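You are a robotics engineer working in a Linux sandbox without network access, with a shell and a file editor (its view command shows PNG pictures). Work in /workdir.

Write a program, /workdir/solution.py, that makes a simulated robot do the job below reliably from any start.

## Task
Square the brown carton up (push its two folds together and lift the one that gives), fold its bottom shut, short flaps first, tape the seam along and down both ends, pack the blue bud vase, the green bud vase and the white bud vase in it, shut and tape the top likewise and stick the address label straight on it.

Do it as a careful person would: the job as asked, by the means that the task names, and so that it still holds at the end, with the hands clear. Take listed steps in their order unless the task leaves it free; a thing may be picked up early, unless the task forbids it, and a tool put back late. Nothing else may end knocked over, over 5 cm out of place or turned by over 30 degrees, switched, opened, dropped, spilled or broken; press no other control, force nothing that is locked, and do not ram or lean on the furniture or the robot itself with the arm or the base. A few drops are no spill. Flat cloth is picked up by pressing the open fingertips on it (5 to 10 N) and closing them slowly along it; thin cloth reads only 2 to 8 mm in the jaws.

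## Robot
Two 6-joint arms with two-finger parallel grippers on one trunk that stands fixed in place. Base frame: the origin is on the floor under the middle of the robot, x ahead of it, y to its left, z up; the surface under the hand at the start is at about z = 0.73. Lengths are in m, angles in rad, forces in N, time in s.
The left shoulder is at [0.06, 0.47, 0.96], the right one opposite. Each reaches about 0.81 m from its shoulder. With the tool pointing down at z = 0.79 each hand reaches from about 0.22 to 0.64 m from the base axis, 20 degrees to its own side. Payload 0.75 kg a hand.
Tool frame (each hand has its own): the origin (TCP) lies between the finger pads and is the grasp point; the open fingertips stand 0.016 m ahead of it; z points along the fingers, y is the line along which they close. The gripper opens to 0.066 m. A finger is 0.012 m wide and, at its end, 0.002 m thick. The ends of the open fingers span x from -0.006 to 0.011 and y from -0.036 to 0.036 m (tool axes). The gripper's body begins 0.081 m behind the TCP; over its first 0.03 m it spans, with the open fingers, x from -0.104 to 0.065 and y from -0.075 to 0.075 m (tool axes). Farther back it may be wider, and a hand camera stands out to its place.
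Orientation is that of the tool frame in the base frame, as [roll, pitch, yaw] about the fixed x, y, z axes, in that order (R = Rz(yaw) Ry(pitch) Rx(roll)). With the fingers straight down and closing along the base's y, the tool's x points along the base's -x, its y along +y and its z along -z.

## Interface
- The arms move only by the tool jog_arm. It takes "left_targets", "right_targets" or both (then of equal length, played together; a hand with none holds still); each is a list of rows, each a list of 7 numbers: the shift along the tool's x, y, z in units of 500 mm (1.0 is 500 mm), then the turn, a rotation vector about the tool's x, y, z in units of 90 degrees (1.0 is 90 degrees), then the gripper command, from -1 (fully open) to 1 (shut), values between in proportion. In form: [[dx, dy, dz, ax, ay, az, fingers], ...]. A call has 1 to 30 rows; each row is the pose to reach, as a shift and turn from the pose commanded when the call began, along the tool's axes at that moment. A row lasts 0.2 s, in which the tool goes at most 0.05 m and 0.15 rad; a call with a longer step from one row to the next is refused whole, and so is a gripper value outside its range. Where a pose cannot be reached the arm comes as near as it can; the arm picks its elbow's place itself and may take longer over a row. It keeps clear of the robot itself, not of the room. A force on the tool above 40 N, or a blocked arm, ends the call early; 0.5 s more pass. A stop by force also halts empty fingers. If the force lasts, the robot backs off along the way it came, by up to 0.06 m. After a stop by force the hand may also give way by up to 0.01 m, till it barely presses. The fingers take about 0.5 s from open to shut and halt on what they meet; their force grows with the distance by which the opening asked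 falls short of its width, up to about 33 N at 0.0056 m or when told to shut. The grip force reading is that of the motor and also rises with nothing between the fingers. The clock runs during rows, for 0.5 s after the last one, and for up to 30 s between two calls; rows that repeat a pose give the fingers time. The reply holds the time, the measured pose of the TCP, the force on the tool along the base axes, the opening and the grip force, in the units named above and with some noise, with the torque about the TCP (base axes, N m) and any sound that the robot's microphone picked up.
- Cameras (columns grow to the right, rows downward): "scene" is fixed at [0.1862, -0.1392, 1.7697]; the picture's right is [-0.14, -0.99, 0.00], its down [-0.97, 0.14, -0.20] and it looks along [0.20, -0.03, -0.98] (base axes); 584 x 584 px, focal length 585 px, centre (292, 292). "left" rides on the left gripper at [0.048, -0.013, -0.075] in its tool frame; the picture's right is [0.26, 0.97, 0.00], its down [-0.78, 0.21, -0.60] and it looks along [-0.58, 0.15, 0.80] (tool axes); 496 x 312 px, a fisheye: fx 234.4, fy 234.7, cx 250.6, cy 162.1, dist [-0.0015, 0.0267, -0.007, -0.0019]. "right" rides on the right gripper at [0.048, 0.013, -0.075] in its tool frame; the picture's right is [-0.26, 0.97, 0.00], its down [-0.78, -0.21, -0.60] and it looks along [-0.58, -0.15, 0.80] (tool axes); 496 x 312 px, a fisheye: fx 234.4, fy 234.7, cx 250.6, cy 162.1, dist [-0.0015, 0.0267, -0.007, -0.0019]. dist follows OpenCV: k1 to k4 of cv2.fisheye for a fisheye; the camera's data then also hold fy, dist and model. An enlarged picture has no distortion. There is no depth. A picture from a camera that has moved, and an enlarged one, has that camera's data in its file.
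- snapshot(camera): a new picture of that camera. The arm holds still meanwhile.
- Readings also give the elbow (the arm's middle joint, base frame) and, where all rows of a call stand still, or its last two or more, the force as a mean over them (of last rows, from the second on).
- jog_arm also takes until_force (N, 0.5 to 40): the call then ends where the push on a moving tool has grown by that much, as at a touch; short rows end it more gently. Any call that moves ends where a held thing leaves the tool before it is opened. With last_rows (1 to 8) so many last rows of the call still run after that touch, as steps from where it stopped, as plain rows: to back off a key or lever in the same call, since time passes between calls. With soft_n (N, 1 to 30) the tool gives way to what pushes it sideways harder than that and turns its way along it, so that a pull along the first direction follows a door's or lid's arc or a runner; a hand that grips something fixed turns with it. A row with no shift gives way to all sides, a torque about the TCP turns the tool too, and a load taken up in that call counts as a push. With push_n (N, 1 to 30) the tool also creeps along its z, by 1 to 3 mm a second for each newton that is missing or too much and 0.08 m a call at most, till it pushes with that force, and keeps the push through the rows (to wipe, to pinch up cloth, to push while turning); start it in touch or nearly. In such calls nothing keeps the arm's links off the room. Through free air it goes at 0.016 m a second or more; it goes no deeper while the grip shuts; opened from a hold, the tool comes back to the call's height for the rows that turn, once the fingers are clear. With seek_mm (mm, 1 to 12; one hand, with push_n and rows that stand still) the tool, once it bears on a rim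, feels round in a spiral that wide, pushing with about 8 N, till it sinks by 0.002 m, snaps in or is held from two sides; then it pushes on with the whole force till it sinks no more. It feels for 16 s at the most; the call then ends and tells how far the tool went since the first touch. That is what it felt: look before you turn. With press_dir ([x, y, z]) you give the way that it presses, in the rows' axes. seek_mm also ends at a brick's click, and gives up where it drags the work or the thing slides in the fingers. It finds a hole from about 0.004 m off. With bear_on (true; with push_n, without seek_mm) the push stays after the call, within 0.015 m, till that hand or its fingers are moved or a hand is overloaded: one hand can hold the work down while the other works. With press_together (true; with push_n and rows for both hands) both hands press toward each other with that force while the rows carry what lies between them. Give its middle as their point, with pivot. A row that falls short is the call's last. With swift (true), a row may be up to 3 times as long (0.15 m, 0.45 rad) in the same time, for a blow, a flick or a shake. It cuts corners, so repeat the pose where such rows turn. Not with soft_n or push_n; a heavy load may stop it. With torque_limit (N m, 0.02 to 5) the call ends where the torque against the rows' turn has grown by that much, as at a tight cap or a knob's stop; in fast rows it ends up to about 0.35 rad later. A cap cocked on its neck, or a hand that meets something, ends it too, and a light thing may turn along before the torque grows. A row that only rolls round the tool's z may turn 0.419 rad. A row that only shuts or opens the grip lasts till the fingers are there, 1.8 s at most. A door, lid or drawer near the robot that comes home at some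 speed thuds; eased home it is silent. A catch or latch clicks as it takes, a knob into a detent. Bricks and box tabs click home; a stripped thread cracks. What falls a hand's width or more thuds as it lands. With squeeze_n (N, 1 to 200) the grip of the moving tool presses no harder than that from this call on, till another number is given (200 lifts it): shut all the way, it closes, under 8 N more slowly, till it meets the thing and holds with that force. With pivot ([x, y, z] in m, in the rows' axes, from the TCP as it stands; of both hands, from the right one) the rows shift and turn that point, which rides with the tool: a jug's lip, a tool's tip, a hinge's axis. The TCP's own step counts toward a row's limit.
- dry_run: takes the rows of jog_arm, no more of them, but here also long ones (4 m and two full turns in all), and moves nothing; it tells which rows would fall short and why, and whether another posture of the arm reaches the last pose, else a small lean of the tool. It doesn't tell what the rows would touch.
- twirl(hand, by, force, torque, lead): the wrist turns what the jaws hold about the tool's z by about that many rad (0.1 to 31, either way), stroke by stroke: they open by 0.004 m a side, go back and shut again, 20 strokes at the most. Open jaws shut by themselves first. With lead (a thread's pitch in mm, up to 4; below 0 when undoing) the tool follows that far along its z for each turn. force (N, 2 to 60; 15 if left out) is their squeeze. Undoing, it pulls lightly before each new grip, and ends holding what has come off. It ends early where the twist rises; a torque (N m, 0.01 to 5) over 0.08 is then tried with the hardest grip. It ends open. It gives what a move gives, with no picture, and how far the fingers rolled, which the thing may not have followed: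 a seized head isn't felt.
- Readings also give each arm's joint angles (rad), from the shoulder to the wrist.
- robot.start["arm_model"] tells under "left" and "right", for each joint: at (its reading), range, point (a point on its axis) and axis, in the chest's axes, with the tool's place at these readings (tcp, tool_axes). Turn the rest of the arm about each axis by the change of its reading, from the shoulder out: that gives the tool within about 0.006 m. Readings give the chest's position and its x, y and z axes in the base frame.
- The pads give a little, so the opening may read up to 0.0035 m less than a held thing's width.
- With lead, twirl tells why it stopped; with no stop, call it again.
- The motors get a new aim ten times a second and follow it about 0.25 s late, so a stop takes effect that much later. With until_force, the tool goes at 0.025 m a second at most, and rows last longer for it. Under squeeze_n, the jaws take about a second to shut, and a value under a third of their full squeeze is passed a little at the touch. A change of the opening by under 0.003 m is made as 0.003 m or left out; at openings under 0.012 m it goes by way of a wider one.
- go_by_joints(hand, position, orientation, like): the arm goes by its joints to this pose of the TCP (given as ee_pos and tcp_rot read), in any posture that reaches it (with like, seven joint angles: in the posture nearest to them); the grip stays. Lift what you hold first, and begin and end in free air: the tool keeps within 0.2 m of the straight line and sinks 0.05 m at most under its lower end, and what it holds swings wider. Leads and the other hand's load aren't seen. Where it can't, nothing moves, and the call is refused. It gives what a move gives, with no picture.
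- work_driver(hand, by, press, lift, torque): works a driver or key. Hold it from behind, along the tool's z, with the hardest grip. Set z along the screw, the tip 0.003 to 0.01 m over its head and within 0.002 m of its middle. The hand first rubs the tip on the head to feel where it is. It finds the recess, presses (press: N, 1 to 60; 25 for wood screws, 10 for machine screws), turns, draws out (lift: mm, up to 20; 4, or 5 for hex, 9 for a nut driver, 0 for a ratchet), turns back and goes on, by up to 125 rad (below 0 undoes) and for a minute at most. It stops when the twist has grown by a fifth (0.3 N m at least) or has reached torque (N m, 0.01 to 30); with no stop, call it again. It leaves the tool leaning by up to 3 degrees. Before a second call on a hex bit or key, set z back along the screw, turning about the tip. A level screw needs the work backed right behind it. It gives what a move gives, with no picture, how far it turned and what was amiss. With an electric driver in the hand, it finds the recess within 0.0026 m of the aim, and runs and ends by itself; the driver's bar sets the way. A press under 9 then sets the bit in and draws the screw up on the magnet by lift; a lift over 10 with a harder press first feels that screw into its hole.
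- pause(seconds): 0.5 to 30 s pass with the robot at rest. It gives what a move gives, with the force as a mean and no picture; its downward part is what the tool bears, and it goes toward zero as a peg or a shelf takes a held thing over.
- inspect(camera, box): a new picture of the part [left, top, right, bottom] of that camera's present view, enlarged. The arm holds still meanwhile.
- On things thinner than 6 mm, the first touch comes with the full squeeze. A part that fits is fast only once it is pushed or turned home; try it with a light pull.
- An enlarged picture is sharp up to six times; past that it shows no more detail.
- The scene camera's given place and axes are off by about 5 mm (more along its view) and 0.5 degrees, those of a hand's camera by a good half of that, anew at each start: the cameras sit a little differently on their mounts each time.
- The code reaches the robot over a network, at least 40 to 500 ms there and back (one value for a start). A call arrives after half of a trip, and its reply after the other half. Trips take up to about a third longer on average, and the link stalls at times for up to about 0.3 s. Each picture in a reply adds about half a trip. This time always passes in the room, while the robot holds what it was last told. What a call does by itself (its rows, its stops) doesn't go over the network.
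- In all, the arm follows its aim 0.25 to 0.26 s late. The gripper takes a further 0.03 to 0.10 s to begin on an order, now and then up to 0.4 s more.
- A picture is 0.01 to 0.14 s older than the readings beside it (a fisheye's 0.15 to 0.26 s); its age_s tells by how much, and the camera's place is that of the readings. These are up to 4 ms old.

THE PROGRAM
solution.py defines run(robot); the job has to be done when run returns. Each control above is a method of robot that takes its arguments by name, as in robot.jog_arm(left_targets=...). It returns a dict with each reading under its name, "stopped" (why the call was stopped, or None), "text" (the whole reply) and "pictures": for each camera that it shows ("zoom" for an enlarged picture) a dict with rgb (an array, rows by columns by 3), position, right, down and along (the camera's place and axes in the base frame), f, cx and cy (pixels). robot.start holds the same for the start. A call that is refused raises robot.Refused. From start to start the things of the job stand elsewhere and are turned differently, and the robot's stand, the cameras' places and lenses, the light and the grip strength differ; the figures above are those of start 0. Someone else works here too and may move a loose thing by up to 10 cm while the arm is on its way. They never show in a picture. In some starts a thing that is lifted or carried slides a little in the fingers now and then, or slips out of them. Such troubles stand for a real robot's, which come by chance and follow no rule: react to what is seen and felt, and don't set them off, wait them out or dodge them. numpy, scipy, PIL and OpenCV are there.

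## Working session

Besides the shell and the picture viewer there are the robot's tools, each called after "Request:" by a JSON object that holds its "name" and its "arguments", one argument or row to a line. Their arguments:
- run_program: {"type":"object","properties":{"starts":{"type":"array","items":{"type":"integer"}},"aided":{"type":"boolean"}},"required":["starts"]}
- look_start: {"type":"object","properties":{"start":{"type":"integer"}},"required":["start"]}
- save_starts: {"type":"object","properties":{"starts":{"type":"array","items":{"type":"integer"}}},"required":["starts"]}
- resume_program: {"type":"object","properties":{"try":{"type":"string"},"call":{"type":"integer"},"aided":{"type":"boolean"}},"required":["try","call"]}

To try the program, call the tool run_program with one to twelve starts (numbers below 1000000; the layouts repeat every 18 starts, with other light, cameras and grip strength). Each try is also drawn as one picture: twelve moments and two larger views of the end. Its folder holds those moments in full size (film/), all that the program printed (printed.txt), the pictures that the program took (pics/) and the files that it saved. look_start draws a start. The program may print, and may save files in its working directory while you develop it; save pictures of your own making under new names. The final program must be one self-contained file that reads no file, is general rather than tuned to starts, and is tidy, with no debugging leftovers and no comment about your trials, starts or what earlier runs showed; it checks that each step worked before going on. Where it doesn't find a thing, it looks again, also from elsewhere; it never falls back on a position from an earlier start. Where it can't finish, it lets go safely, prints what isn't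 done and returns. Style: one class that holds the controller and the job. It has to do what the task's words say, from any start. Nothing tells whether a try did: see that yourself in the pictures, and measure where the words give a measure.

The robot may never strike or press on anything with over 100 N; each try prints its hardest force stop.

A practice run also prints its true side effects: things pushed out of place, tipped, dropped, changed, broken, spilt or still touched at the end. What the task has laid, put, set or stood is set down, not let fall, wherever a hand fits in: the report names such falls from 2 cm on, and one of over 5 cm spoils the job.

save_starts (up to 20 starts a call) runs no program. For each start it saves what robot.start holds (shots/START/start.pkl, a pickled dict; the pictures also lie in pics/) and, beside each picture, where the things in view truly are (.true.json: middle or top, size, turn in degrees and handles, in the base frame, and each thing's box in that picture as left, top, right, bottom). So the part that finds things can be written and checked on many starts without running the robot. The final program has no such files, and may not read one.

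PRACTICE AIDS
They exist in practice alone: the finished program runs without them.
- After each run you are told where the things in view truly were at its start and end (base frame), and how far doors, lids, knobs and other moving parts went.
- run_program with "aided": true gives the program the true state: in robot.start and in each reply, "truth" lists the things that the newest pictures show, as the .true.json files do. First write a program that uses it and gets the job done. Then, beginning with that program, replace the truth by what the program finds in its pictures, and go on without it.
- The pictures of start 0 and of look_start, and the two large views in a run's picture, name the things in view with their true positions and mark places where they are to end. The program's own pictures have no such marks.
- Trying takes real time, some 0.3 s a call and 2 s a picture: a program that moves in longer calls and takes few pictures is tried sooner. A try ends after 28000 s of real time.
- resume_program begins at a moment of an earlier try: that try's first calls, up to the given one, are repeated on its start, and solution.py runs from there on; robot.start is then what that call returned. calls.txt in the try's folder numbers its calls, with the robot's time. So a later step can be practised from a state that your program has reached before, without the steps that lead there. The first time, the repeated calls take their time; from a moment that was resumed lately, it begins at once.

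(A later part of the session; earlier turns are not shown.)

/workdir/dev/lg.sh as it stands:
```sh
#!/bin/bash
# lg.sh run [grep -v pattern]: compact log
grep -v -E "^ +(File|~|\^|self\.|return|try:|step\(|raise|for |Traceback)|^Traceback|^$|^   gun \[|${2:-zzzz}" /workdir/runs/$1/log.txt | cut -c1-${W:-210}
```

View /workdir/runs/123_start4026/film.png

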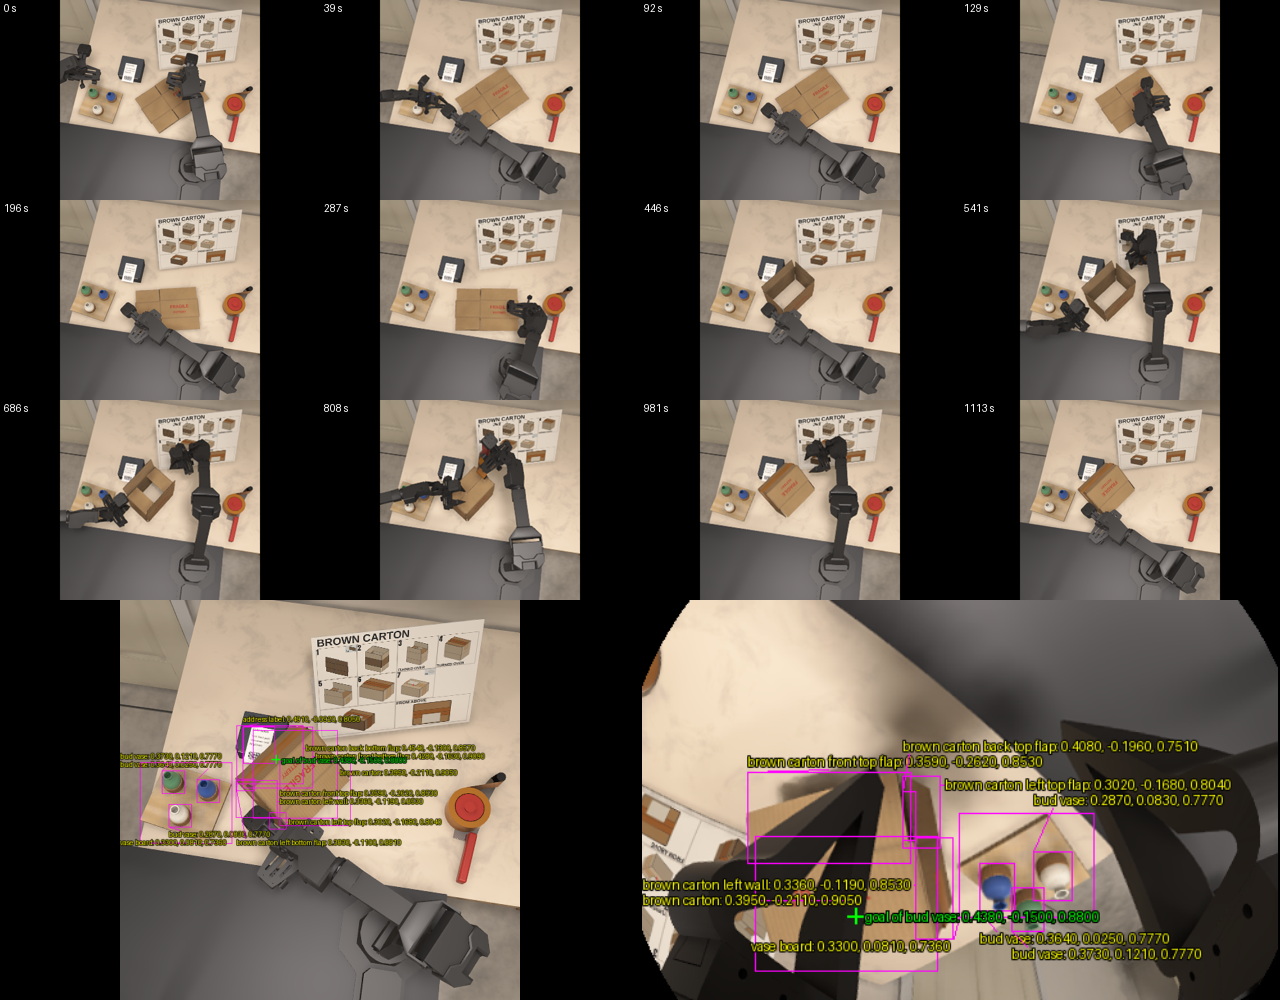

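```bash
cd /workdir/src; cat 5_moves.py
```

```text
# ---------------------------------------------------------------- the room, and hand poses for the steps

TABLE_BLOCK = (pose([0.6, 0, TABLE - 0.1]), np.array([0.45, 1.5, 0.1]))
EASEL = (pose([0.736, 0, 0.837], spin(1, 29 * DEG)), np.array([0.05, 1.5, 0.15]))
# The robot's platform and the arms' feet, with the distance that it keeps from them.
BODY = [(pose([-0.03, 0, 0.7]), np.array([0.218, 0.62, 0.116])),
        (pose([0.06, 0.47, 0.87]), np.array([0.075, 0.075, 0.1])),
        (pose([0.06, -0.47, 0.87]), np.array([0.075, 0.075, 0.1]))]
PARK = {side: postures(side, pose(SHOULDER[side] + 0.25 * toward(SIGN[side] * 1.1) + 0.04 * Z,
                                  tool(SIGN[side] * 1.1, 90)))[0] for side in SIDES}


def viewpoints(side, target, distance, pitches):
    """Easy postures in which a hand's camera has a point in the free upper part of its picture, from farther if need be."""
    found = []
    for stretch, drop in ((1, 0), (1.15, 7), (1.3, 15), (1.45, 22)):
        sight = MOUNT[side] + stretch * distance * unit([-0.36, -0.09 * SIGN[side], 0.93])
        for turn, pitch, roll in itertools.product(range(-60, 61, 20), pitches, range(-135, 181, 45)):
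            R = tool(bearing(target - SHOULDER[side]) + turn * DEG, pitch - drop, roll)
            found += [q for q in postures(side, pose(target - R @ sight, R))[:1] if ease(q) > 0.15 and abs(q[3]) < 1.7]
        if len(found) > 30:
            break
    return np.array(found).reshape(-1, 6)


def spare(points, blocks):
    return min(block_distance(block, points).min() for block in blocks)


def leeway(side, poses, opening, blocks):
    """How much an arm has to spare along poses, among the blocks and in its joints (a radian counts as 0.1 m)."""
    qs = easiest(side, poses)
    if qs is None:
        return -1.0
    return min(0.1 * ease(qs), room(side, qs, blocks, hand_points(side, opening)).min())


def best_of(candidates, margins):
    """The candidate whose least margin is the greatest, and that margin."""
    best = (None, -np.inf)
    for candidate in candidates:
        least = np.inf
        for margin in margins(candidate):
            least = min(least, margin)
            if least <= best[1]:
                break
        else:
            best = (candidate, least)
    return best


# Squaring. The floor frame lies on the table under the lower long wall; x runs from the left fold to the right one.

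def floor_frame(place):
    skew = place[3] if len(place) > 3 else FLAT_SKEW
    return level(*(place[:2] - HALF_W * np.cos(skew) * toward(place[2])[:2]), TABLE, place[2])


def skewed(place, skew):
    """The place (x, y, yaw, skew) that a lying carton has when it is opened so far."""
    return np.array([*apply(floor_frame(place), HALF_W * np.cos(skew) * X)[:2], place[2], skew])


def backstop(roll, u, height, pitch=56):
    """The shut left hand behind the left fold."""
    return tip_at([u, 0, height], tool(0, pitch, roll), 0.002)


def backstop_way(G, roll):
    return [G @ backstop(roll, *spot) for spot in ((-0.112, 0.1), (-0.115, 0), (-0.1, 0), (-0.106, 0.011, 46), (-0.125, 0.1))]


def lifter(u, height, pitch=72):
    """The open right hand with its lower fingertip at the right fold."""
    return tip_at([u, 0, height], tool(np.pi, pitch, 90), 0.002, -WIDE / 2)


def raising(degrees, pitch=72):
    """The right hand on the arc that the right fold takes as the carton opens."""
    radius = 2 * HALF_W - np.interp(degrees, [2, 20], [0, 0.001])
    height = np.interp(degrees, [2, 20], [0.005, CARD]) + radius * np.sin(degrees * DEG)
    return lifter(0.0985 + radius * np.cos(degrees * DEG), height, pitch)


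def bending(degrees, gap=0.0):
    """Past square the fold would bite the finger in it, so the other finger goes on, on the upper wall."""
    spot = [0.033 + 2 * HALF_W * np.cos(degrees * DEG), 0, 2 * CARD + 2 * HALF_W * np.sin(degrees * DEG) + gap]
    return tip_at(spot, tool(np.pi, 96, 90), 0.002, WIDE / 2)


def raising_push(degrees):
    """The push on that fold: against the creases, and along the wall so that the carton neither tips nor slides off."""
    c, s = np.cos(degrees * DEG), np.sin(degrees * DEG)
    across = np.interp(degrees, [2, 25, 70, 128, 135], [0, 3, 5, 6, 8])
    along = np.interp(degrees, [2, 6, 25, 45, 75, 88, 100, 120], [9, 16, 15, 11, 7, 22, 22, 9])
    return across * np.array([-s, 0, c]) - along * np.array([c, 0, s])


def holding(roll, degrees):
    """The left hand's pose and push while the carton opens; it leans back to keep clear of the rising wall."""
    part = np.interp(degrees, [50, 90], [0, 1])
    return (backstop(roll, -0.1015 - 0.003 * part, 0.002 + 0.009 * part, 56 - 10 * part), np.array([4, 0, -1]))


def dragging(place, height):
    """The open right hand upright on the flat carton."""
    return level(*place[:2], TABLE, place[2]) @ tip_at([0.025, 0, height], tool(np.pi / 2, 90))


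def dragging_way(place, site):
    """That hand's poses and pushes. The carton turns with it only while it slides, so it also runs in small circles."""
    parts = np.linspace(0, 1, 13 + int(abs(site[2] - place[2]) / (1.3 * DEG)))[:, None]
    phase = np.arange(len(parts))[:, None] * np.pi / 4
    radius = min(0.007, 0.05 * abs(site[2] - place[2])) * np.minimum(1, np.minimum(phase, phase[::-1]) / np.pi)
    places = place + np.minimum(1.15 * parts, 1) * (site - place) + radius * (np.cos(phase) * X + np.sin(phase) * Y)
    pulls = 2.5 * unit(np.diff(places, axis=0) * [1, 1, 0])
    return [(dragging(spot, 0.0095), pull - 6 * Z) for spot, pull in zip(places[1:], pulls)]


def pushing_way(board, turn, distance, pitch, roll):
    """The open right hand's poses to slide the board along one of its axes: down before it (three), along, and away."""
    way = toward(board[2] + turn * np.pi / 2)
    edge, R = [*board[:2], TABLE + 0.009] - way * BOARD_HALF[turn % 2], tool(bearing(way), pitch, roll)
    spots = ((-0.02, 0.07), (-0.015, 0.02), (-0.012, 0), (distance, 0), (distance - 0.01, 0.003), (-0.005, 0.09))
    return [tip_at(edge + way * along + up * Z, R, 0.007 if roll else -0.001) for along, up in spots]


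def plan_push(flat, board, distance, fixed, vases):
    """The best way (turn, pitch, roll) to slide the board so far to the left, and the margin that squaring then has."""
    def margins(push):
        poses = pushing_way(board, push[0], distance, *push[1:])
        yield 0.015 - 0.0001 * abs(push[1] - 58) - 0.00001 * push[2]
        yield leeway('right', poses, WIDE, fixed)
        yield leeway('right', poses[:3], WIDE, vases)

    best = (None, -np.inf)
    for turn in range(4):
        slide = distance * toward(board[2] + turn * np.pi / 2)
        slid = [(shifted(T, slide), half) for T, half in board_blocks(board) + vases]
        if slide[1] > 0.4 * distance and spare(apply(slid[0][0], BOARD_POINTS), fixed) > 0.005:
            push, margin = best_of(itertools.product([turn], (58, 50, 65, 72), (0, 180)), margins)
            if margin > 0.002:
                best = max(best, (push, plan_squaring(flat, fixed + slid)[1]), key=lambda pair: pair[1])
    return best


def pinching(hinge, heading, pitch, roll=-90, skew=0):
    """The right hand on a long flap that points toward it. Askew, the hand turns in its pads' plane."""
    R = tool(heading, pitch, roll)
    return tip_at(hinge - R[:, 2] * 0.022, R @ spin(1, skew * DEG), 0)


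def standing_way(tube, frame, roll, skew, pitch):
    """That hand's poses on the way to the lying carton's upper flap (four), till the carton stands in a frame, and away."""
    hinge = apply(lying(*tube), [HALF_W * np.cos(tube[3]), HALF_W * np.sin(tube[3]) + CARD / 2, LONG_H])
    end = apply(frame, [0, -HALF_W - CARD / 2, LONG_H - 0.0005])
    heading, turned, top = tube[2] + np.pi / 2, bearing(-frame[:3, 1]), max(end[2], 0.86) + 0.073
    back = 0.05 * toward(heading)
    spots = [(hinge + offset, heading, pitch) for offset in (0.06 * Z - back, -0.008 * Z - back, -0.008 * Z, 0 * Z)]
    spots += [([*hinge[:2], top], heading, 70), ([*end[:2], top], turned, 97), (end, turned, 95), (end + 0.09 * Z, turned, 85)]
    return [pinching(*spot, roll, skew) for spot in spots]


OPENING_POSES = [lifter(0.255, 0), *map(raising, (20, 45, 70, 90)), *map(bending, (90, 112, 135))]
FLAT_POINTS = grid(np.linspace(-0.165, 0.165, 12), np.linspace(-0.114, 0.114, 9), [0.006])
BOARD_POINTS = grid(*[np.linspace(-1, 1, 11)] * 2, [0]) * BOARD_HALF
LEANING_POINTS = grid(np.linspace(0, 0.13, 8), np.linspace(-0.114, 0.114, 11), [0]) @ spin(1, 136 * DEG) + [-0.103, 0, 0]


def squaring_margins(place, site, blocks):
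    """Yields the margins (m) that dragging the flat carton from its place to a site and squaring it there would have."""
    G = floor_frame(site)
    yield 0.03 - 0.01 * norm(site[:2] - place[:2]) - 0.002 * abs(site[2] - place[2])
    flat = apply(level(*site[:2], TABLE, site[2]), FLAT_POINTS)
    yield min(flat[:, 0].min() - 0.2, apply(G, [[-0.115, 0, 0], [0.25, 0, 0]])[:, 0].min() - 0.28)
    yield spare(np.vstack([flat, apply(G, LEANING_POINTS)]), blocks)
    yield max(leeway('left', backstop_way(G, roll), 0, blocks) for roll in (-90, 90))
    yield leeway('right', [G @ T for T in OPENING_POSES], WIDE, blocks)
    hinge, heading = apply(G, [0, -LONG_H, 0.135]), site[2] + np.pi / 2
    yield leeway('right', [pinching(hinge - toward(heading) * back, heading, 30) for back in (0.05, 0)], WIDE, blocks)
    way = [spare(apply(level(*p[:2], TABLE, p[2]), FLAT_POINTS), blocks) for p in np.linspace(place, site, 6)]
    yield min(way) if min(way) < way[0] - 0.002 else np.inf


def best_site(ranges, favourite, margins):
    """The site (x, y, yaw) with the best margins, on a grid and then on a finer one round its best."""
    sites = grid(*ranges)
    site, _ = best_of(sites[np.argsort(norm((sites - favourite) * [1, 1, 0.1]))], margins)
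    return best_of(site + grid(*[np.array([0, -1, 1, -2, 2]) * (values[1] - values[0]) / 3 for values in ranges]), margins)


def plan_squaring(place, blocks):
    ranges = np.arange(0.34, 0.48, 0.018), np.arange(-0.36, -0.15, 0.018), np.arange(-105, -49, 9) * DEG
    return best_site(ranges, [0.39, -0.28, -1.35], lambda site: squaring_margins(place, site, blocks))




# Flaps, tape and turning over; all in the frame of the standing carton. A waypoint is a pose and a push.

NEAR, FRONT, FAR, BACK = range(4)
STRADDLE, TWO_TIPS, CLAMP = 0.034, 0.05, 7
WORK_SITE = np.array([0.4, -0.19, 147 * DEG])


def on_flap(flap, degrees, radius, gap):
    """A spot over a flap's outer face, and the push there that bends the flap so far."""
    out, c, s = toward(flap * np.pi / 2), np.cos(degrees * DEG), np.sin(degrees * DEG)
    half, height, width = (HALF_W, LONG_H, 1) if flap % 2 else (HALF_L, SHORT_H, 0.45)
    face, moment = out * c + Z * s, width * np.interp(degrees, [-30, 0, 25, 90, 135], [-0.22, 0, 0.21, 0.35, 0.45])
    spot = out * (half + CARD / 2) + Z * height + (Z * c - out * s) * radius + face * (CARD / 2 + gap)
    return spot, -face * moment / radius


def spreading(side, degrees):
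    """A half open hand astride a long flap, its inner finger on the flap."""
    flap, R = (BACK, tool(np.pi, 45)) if side == 'left' else (FRONT, tool(0, 70))
    spot, push = on_flap(flap, degrees, 0.047, -CARD)
    return tip_at(spot + 0.03 * X, R, y=-STRADDLE / 2), push * (degrees < 0)


def folding_short(side, degrees, gap=0.0):
    flap, R = (NEAR, tool(np.pi, 40)) if side == 'left' else (FAR, tool(0, np.interp(degrees, [0, 90], [62, 85]), 90))
    spot, push = on_flap(flap, degrees, 0.045, gap + 0.0025)
    return tip_at(spot, R), push


def tucking(flap, x, depth, force=0, opening=0.052):
    """The right hand upright astride an end wall, its inner fingertip on the short flap so far from the middle."""
    return tip_at(toward(flap * np.pi / 2) * (x + opening / 2) + [0, -0.002, SHORT_H - depth], tool(0, 90, 90)), -Z * force


def folding_long(side, degrees, gap=0.0):
    flap, R = (BACK, tool(135 * DEG, 40)) if side == 'left' else (FRONT, tool(-90 * DEG, 33))
    spot, push = on_flap(flap, degrees, 0.05, gap + 0.003)
    return tip_at(spot + 0.02 * X, R), push


def holding_down(opening, roll, force, gap=0.0):
    """The left hand with one fingertip on the shut back flap; opened and rolled level, the other is on the front flap."""
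    return tip_at([0.02, -0.017, LONG_H + CARD / 2 + gap], tool(135 * DEG, 40, roll), 0.007, opening / 2), -Z * force


def holding_aside(y, gap=0.0, down=0, along=0):
    """The left hand with both fingertips on the back flap, lying low so that the tape gun can pass."""
    return tip_at([0.03, y, LONG_H + CARD / 2 + gap], tool(120 * DEG, 30), 0.007), along * X - down * Z


def clamping(side, y, z, gap=0.0, force=0):
    """A shut hand on an end wall."""
    R = tool(-192 * DEG, 48) if side == 'left' else tool(-28 * DEG, 48)
    return tip_at([-SIGN[side] * (HALF_L + CARD + gap), y, z], R, -0.001), SIGN[side] * force * X


def laid(site):
    """The place of a carton that has been laid on its back wall from a site."""
    return np.array([*apply(standing(site, False), -0.032 * Y)[:2], site[2] - np.pi, np.pi / 2])


def towing_way(box, site, upright, flap, roll, skew):
    """A hand's poses to pinch an upright long flap, to draw the carton by it to a site, and away."""
    hinge = toward(flap * np.pi / 2) * (HALF_W + CARD / 2) + LONG_H * Z
    hand = pinching(hinge, flap * np.pi / 2, 90 - box[4 + flap] / DEG, roll, skew)
    way = [standing(place, upright) @ hand for place in np.linspace(box[:3], site, 6)]
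    return [raised(way[0], 0.06), *way, raised(way[-1], 0.06)]


GUN_GRASP, GUN_OPENING = pose([-0.185, 0.0335, -0.009], tool(0, 51, 180)), 0.053
GUN_POINTS = np.vstack([drum(GUN_HUB, (0.055, -0.028), (0.055, 0.028))[::2], grid((0.012, -0.03), (-0.012, 0.03), (-0.028, 0.028)),
                        grid((-0.2, -0.25, -0.3), (0.022, 0.045), (-0.015, 0.015))])
# Where the roller's axis is when it touches an end wall or the top.
ROLLER_OUT, ROLLER_UP = HALF_L + CARD + 0.012, CARD / 2 + 0.012
# The heights at which to try sticking the tape on an end wall: for its end, and just under the edge.
LEG_STARTS, LEG_TOPS = (-0.039, -0.038, -0.037, -0.033, -0.028, -0.024), (-0.012, -0.012, -0.015, -0.009, -0.012)
LEG_MIDDLES, LEG_ENDS = (-0.03, -0.032, -0.028, -0.03), (-0.042, -0.04, -0.042, -0.04)


def gun_at(x, height, degrees, y=0.0):
    """The upright gun, its roller so high above the long hinges and its handle so far above the way ahead."""
    nose = -np.cos(degrees * DEG) * X - np.sin(degrees * DEG) * Z
    return pose([x, y, LONG_H + height], np.column_stack([nose, np.cross(Y, nose), Y]))


TAPE_WAY = [gun_at(-0.135, 0.05, 100, 0.06), gun_at(-0.14, LEG_ENDS[0], 122), gun_at(-0.1, 0.014, 85), gun_at(-0.04, 0.014, 85),
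            gun_at(0.02, 0.014, 83), gun_at(0.06, 0.014, 70), gun_at(0.1, 0.014, 55), gun_at(0.14, LEG_ENDS[0], 28)]
CARTON_ROOM = np.vstack([grid(np.linspace(-0.105, 0.105, 7), (-half, half), [height - LONG_H])
                         for half, height in ((0.07, 0.004), (0.08, 0.04), (0.1, 0.075))])
WORK_POSES = {'left': [[spreading('left', 18), spreading('left', -28)],
                       [folding_short('left', 0, 0.03), folding_short('left', 95)],
                       [folding_long('left', -10, 0.02), folding_long('left', 90), holding_down(TWO_TIPS, 0, 0), holding_aside(-0.028)],
                       [clamping('left', 0, 0.08, 0.03), clamping('left', 0, 0.02, 0.025), clamping('left', 0, 0.02)]],
              'right': [[folding_short('right', 0, 0.03), tucking(FAR, 0.07, -0.05), tucking(NEAR, 0.07, 0.035)],
                        [folding_long('right', -10, 0.02), folding_long('right', 90)],
                        [clamping('right', 0, 0.08, 0.03), clamping('right', 0, 0.02, 0.025), clamping('right', 0, 0.02)]]}


def work_margins(site, blocks, edge):
    """Yields the margins (m) that the work on the standing carton would have at a site, with the table's edge at x = edge."""
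    frames = [standing(site, upright) for upright in (True, False)]
    yield 0.03 - 0.03 * norm(site[:2] - WORK_SITE[:2]) - 0.005 * abs(site[2] - WORK_SITE[2])
    yield apply(frames[0], [HALF_L, HALF_W, 0])[0] - edge + 0.03
    yield spare(apply(frames[0], CARTON_ROOM), blocks)
    for side in SIDES:
        for k, way in enumerate(WORK_POSES[side], 1):
            for frame in frames[:1] if k == len(WORK_POSES[side]) else frames:
                yield leeway(side, carry(frame, way), STRADDLE, blocks)


def plan_work(blocks, edge):
    ranges = np.arange(0.37, 0.45, 0.015), np.arange(-0.26, -0.15, 0.015), np.arange(130, 165, 6) * DEG
    return best_site(ranges, WORK_SITE, lambda site: work_margins(site, blocks, edge))


# Vases. A vase's frame lies in its foot, x toward the heading of the hand that holds it.

NECK_OPENING = 0.046
VASE_POINTS = drum(0 * Z, (VASE_RADIUS, 0), (VASE_RADIUS, 0.03))[::2]
# Where the vases go: close round the middle, so that the short flaps can be bent down past them. With each: the hand's
# heading and pitches, for its camera to stay inside the flaps, and the side from which the vase is slid into place.
SLOTS = [((-0.021, 0.034), 90, (80, 72, 64), (0.004, -0.007)), ((-0.021, -0.034), -90, (80, 72, 64), (0.004, 0.004)),
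         ((0.024, 0.002), -90, (89,), (0.014, 0))]


def on_neck(pitch, back=0.0):
    R = tool(0, pitch)
    return pose(0.0635 * Z - R @ [0.002, 0, 0.008 + back], R)


def vase_frame(foot, heading):
    return level(*foot, heading)


def best_hold(side, foot, pitches, blocks):
    """The heading and pitch with which a hand best takes or leaves a vase, and the margin that it has."""
    def margins(hold):
        yield 0.03 - 0.004 * abs(wrap(hold[0] - ahead)) - 0.0004 * (pitches[0] - hold[1])
        way = [on_neck(hold[1], 0.06), on_neck(hold[1]), raised(on_neck(hold[1]), 0.035)]
        yield leeway(side, carry(vase_frame(foot, hold[0]), way), NECK_OPENING, blocks)

    ahead = bearing(foot - SHOULDER[side])
    return best_of([(ahead + turn * DEG, pitch) for pitch in pitches for turn in (0, 20, -20, 45, -45, 80, -80)], margins)


def packing_way(slot, skew):
    """The vase's frames in the carton's frame, from above the flaps down into its slot."""
    (x, y), heading, _, (dx, dy) = slot
    floor, turn = CARD - LONG_H, spin(2, (heading + skew) * DEG)
    lean = -np.sign(x) * np.interp(abs(x + dx), [0.02, 0.04], [4, 10]) * DEG
    return [pose([x + dx, y + dy, floor + up], spin(1, lean) @ turn) for up in (0.185, 0.105, 0.05, 0.009)] + [
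        pose([x, y, floor + 0.0015], spin(1, -np.sign(x) * 4 * DEG) @ turn)]


def plan_relay(foot, pitch, pitches, board, edge, blocks):
    """A free spot on the board or the table where the left hand can set a vase down for the right one."""
    def margins(spot):
        yield 0.03 - 0.02 * abs(spot[0] - 0.36) - 0.02 * abs(spot[1])
        inside = -block_distance((board[0], BOARD_HALF + Z), spot)
        yield (inside - 0.012) if inside > 0 else min(-inside - 0.02, spot[0] - edge - 0.02)
        yield spare(spot + 0.02 * Z + VASE_POINTS, blocks) - 0.005
        yield best_hold('right', spot, pitches, blocks)[1]
        yield best_hold('left', spot, (pitch,), blocks)[1]

    spots = grid(np.arange(0.3, 0.48, 0.015), np.arange(-0.12, 0.1, 0.015), [TABLE])
    spots[block_distance(board, spots + 0.005 * Z) < 0, 2] = BOARD_TOP
    return best_of(spots[np.argsort(norm(spots[:, :2] - [0.36, 0]))], margins)


# The label. Its frame lies in its middle, x toward the end that the left hand does not hold.

LABEL_PLACE = level(0, -0.032, LONG_H + CARD / 2, np.pi)
LABEL_OPENING = 0.022


def on_label(skew, pitch, lean, back=0.0, up=0.0):
    """The left hand on the label's end, while the rest leans on the other end. Askew, the hand turns in its pads' plane."""
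    tip = spin(1, lean * DEG) @ (-0.068 * X) + spin(1, pitch * DEG) @ (-0.022 * X) + [LABEL_HALF[0] - back, 0, up]
    return tip_at(tip, tool(0, pitch, -90) @ spin(1, skew * DEG))


def peeling_way(skew):
    return [on_label(skew, 28, *spot) for spot in ((0, 0.042, -0.007), (0, 0.002, -0.007), (0,), (20,), (35,), (35, 0.01, 0.03))]


def sticking_way(skew, pitch):
    return [on_label(skew, pitch, *spot) for spot in ((pitch + 7, 0, 0.03), (pitch + 7,), (25,), (12,), (0,), (0, 0.03, 0.014))]


def pressing(x, y, gap=0.0, force=0):
    """The shut right hand on the label."""
    return tip_at([x, y, gap], tool(150 * DEG, 66), -0.001), -Z * force
```

```bash
cd /workdir; W=170 dev/lg.sh 123_start4029 | grep -v "^   watch\|^ \[" | sed -n '3,44p'; echo ======; grep -a -B14 -A3 "^Trouble" runs/123_start4024/log.txt | grep -a -v "^   slip\|^  File\|\^\^\|~~\|Traceback" | cut -c1-170; echo =====; grep -a -B6 -A22 "^Trouble" runs/123_start4027/log.txt | grep -a -v "^  File\|\^\^\|~~\|Traceback" | cut -c1-170
```

```text
MARK m1 call 75 t 89.6
STEP 1 squaring the carton
   room 0.009054300456592682 (1, 58, 0) 0.019966458849963963
   slid [-0.003  0.025] -0.3876163010912566
   slid [-0.002  0.038] -0.06041545030542137
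   margin -1.0 0.019064341808782744
   lies [-0.175  0.068 -0.011] 1.0
   dragged [ 437.155 -286.166  -91.618] [ 334. -264.  -90.] [ 0.673  0.369 -0.021]
   margin 0.018686436866301583 0.019064341808782744
   lies [ 0.307  0.04  -0.063] 1.0
   >> 149 ['stopped in row 4 (right hand): the force on the tool passed its limit at 40 N (the readings are from after the stop); the commanded pose is now the me']
   >> 152 ['stopped in row 3 (right hand): the force on the tool passed its limit at 43 N (the readings are from after the stop); the commanded pose is now the me']
Trouble with squaring the carton: an arm was stopped: stopped in row 3 (right hand): the force on the tool passed its limit at 43 N (the readings are from after the stop)
TROUBLE 1 call 154 at 43 N (the readings are from after the stop); the commanded pose is now the measured one
py", line 2323, in attempt
    super().play(orders, *a, **k); self.jot(orders, 'jog')
<run_path>.Trouble: an arm was stopped: stopped in row 3 (right hand): the force on the tool passed its limit at 43 N (the readings are from after the stop); the commande
   l [ 0.336 -0.086  0.729] e[  0   1 -12] F[ 2 -5 -4] r [ 0.327 -0.411  0.742] e[-7 -2 -8] F[ 1  0 -8]
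  things []
   margin 0.016562203409444694 0.01705641872040069
   lies [ 0.55   0.059 -0.064] 1.0
   >> 208 ['stopped in row 4 (right hand): the force on the tool passed its limit at 40 N (the readings are from after the stop); the commanded pose is now the me']
   >> 211 ['stopped in row 3 (right hand): the force on the tool passed its limit at 41 N (the readings are from after the stop); the commanded pose is now the me']
Trouble with squaring the carton: an arm was stopped: stopped in row 3 (right hand): the force on the tool passed its limit at 41 N (the readings are from after the stop)
TROUBLE 1 call 213 at 41 N (the readings are from after the stop); the commanded pose is now the measured one
py", line 2323, in attempt
    super().play(orders, *a, **k); self.jot(orders, 'jog')
<run_path>.Trouble: an arm was stopped: stopped in row 3 (right hand): the force on the tool passed its limit at 41 N (the readings are from after the stop); the commande
   l [ 0.336 -0.086  0.728] e[  1   0 -12] F[ 1 -3 -4] r [ 0.327 -0.41   0.743] e[-6 -1 -8] F[ 0  0 -7]
  things []
   margin 0.01673498122671988 0.01705641872040069
   lies [ 0.48   0.145 -0.081] 1.0
   touch [-0.101 -0.002  0.002] [ 0.228 -0.003  0.009]
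   36 [-0.102 -0.001 -0.   ] [0.2   0.    0.081] 0.31424610648467666
   tube [ 0.332 -0.2  ] [-89.559  92.032] 0.917989417989418
MARK m2 call 285 t 432.8
STEP 2 standing the carton
   site [ 0.4   -0.17   2.478] 0.023627175881196946
   hold (-90, 18, 38)
   lies [-0.09  -1.074  0.001] 0.9615384615384616
   pinch 0.0034
   box [ 0.4   -0.169] [141.993  89.385  -0.732  -1.223   2.524  -7.148] [] 0.896797153024911
======
   >> 434 ['heard: snap, rip']
   gun [ 0.14  -0.012 23.   ] [ 0.136  0.    -0.006] ['heard: snap, rip']
   gun [ 0.14 -0.03 25.  ] [ 0.137  0.    -0.024] []
   gun [ 0.14 -0.03 25.  ] [ 0.136  0.    -0.025] ['heard: rip']
   gun [ 0.14  -0.042 28.   ] [ 0.137 -0.001 -0.039] []
   gun [ 0.14  -0.042 28.   ] [ 0.136 -0.    -0.037] ['heard: rip']
   >> 445 ['heard: snap']
   gun [ 0.19   0.036 45.   ] [ 0.186 -0.001  0.04 ] ['heard: snap']
  ended l [ 0.389 -0.122  0.896] e[-6  0 -1] F[ 2 -2 22] r [0.19  0.033 1.074] e[2 0 1] F[  0   2 -11]
  laid l [ 0.471 -0.024  0.986] e[0 1 9] F[-1 -1 -4] r [ 0.39  -0.537  0.74 ] e[4 1 4] F[-6  4 16]
Trouble with shutting and taping the bottom: the tape does not cover the seam and both ends.
TROUBLE 5 call 461 <run_path>.Trouble: the tape does not cover the seam and both ends
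--
   neck 0.02
   still [-0.214 -0.547] [-0.12   0.484  0.125  0.763  0.     0.281] 0.9363636363636364
  down l [0.17  0.241 0.985] e[-2  1  0] F[ 2 -4 -2] r [ 0.438 -0.157  0.793] e[0 1 1] F[-11  -8   4]
   packed green [1.0, 0.99, 0.15]
 [1068] after:  
MARK m10 call 758 t 1068.9
STEP 10 packing the white vase
   watch [0.0, 0.0, 0.03]
   box [ 0.403 -0.173] [141.757  89.381  -0.875 -11.752   2.058  -9.347] [] 0.8549019607843137
   relay [0.3   0.045 0.73 ] 0.02715995009782133
   vase white [-0.4  0.2  0. ]
   vase white [ 0.2 -0.2  0. ]
   neck 0.0196
   >> 791 ['stopped in row 4 (left hand): the held thing left the tool; the commanded pose is now the measured one']
Trouble with packing the white vase: the left hand has lost its hold.
TROUBLE 10 call 793 <run_path>.Trouble: the left hand has lost its hold
ack_vase
    self.relay(colour, slot[2])
--
    raise Trouble(f'the {side} hand has lost its hold')
<run_path>.Trouble: the left hand has lost its hold

   l [0.353 0.151 0.835] e[0 0 0] F[-1 -1 -7] r [ 0.171 -0.245  0.988] e[1 1 1] F[-1 -3 -1]
 [1103] trouble:  
  things []
   watch [0.0, 0.03]
   box [ 0.403 -0.173] [141.645  89.536  -0.88  -11.712   2.083  -9.476] [0.7, 0.44, 0.19, 0.14, 0.09] 0.8631790744466801
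   packed white [1.0, 1.0, 0.22]
   packed white [0.96, 0.93, 0.2]
   packed white [0.96, 0.89, 0.14]
   relay [0.3   0.045 0.73 ] 0.02715995009782133
Trouble with packing the white vase: the white vase has been moved.
TROUBLE 10 call 834 <run_path>.Trouble: the white vase has been moved
=====
   watch [0.0, 0.0, 0.0]
   box [ 0.4   -0.171] [140.688  91.007   0.697 -10.682   1.911  -9.796] [] 0.9002123142250531
   relay [0.315 0.045 0.742] 0.015000000000000024
   vase white [0.2 2.4 0. ]
   vase white [-0.2  0.2  0. ]
   neck 0.02
Trouble with packing the white vase: the white vase has been moved.
TROUBLE 10 call 689 <run_path>.Trouble: the white vase has been moved
    step()
    self.pack_vase(colour)
    self.take_vase('right', colour, heading, pitch)
    self.look_at_vase(side, colour)
    raise Trouble(f'the {colour} vase has been moved')
<run_path>.Trouble: the white vase has been moved

   l [0.176 0.256 0.983] e[ 0  2 -1] F[ 4 -8  1] r [0.313 0.044 0.857] e[-1  0 -1] F[-12 -23  -2]
 [1148] trouble:  
  things []
   watch [0.43, 0.0, 0.0]
```

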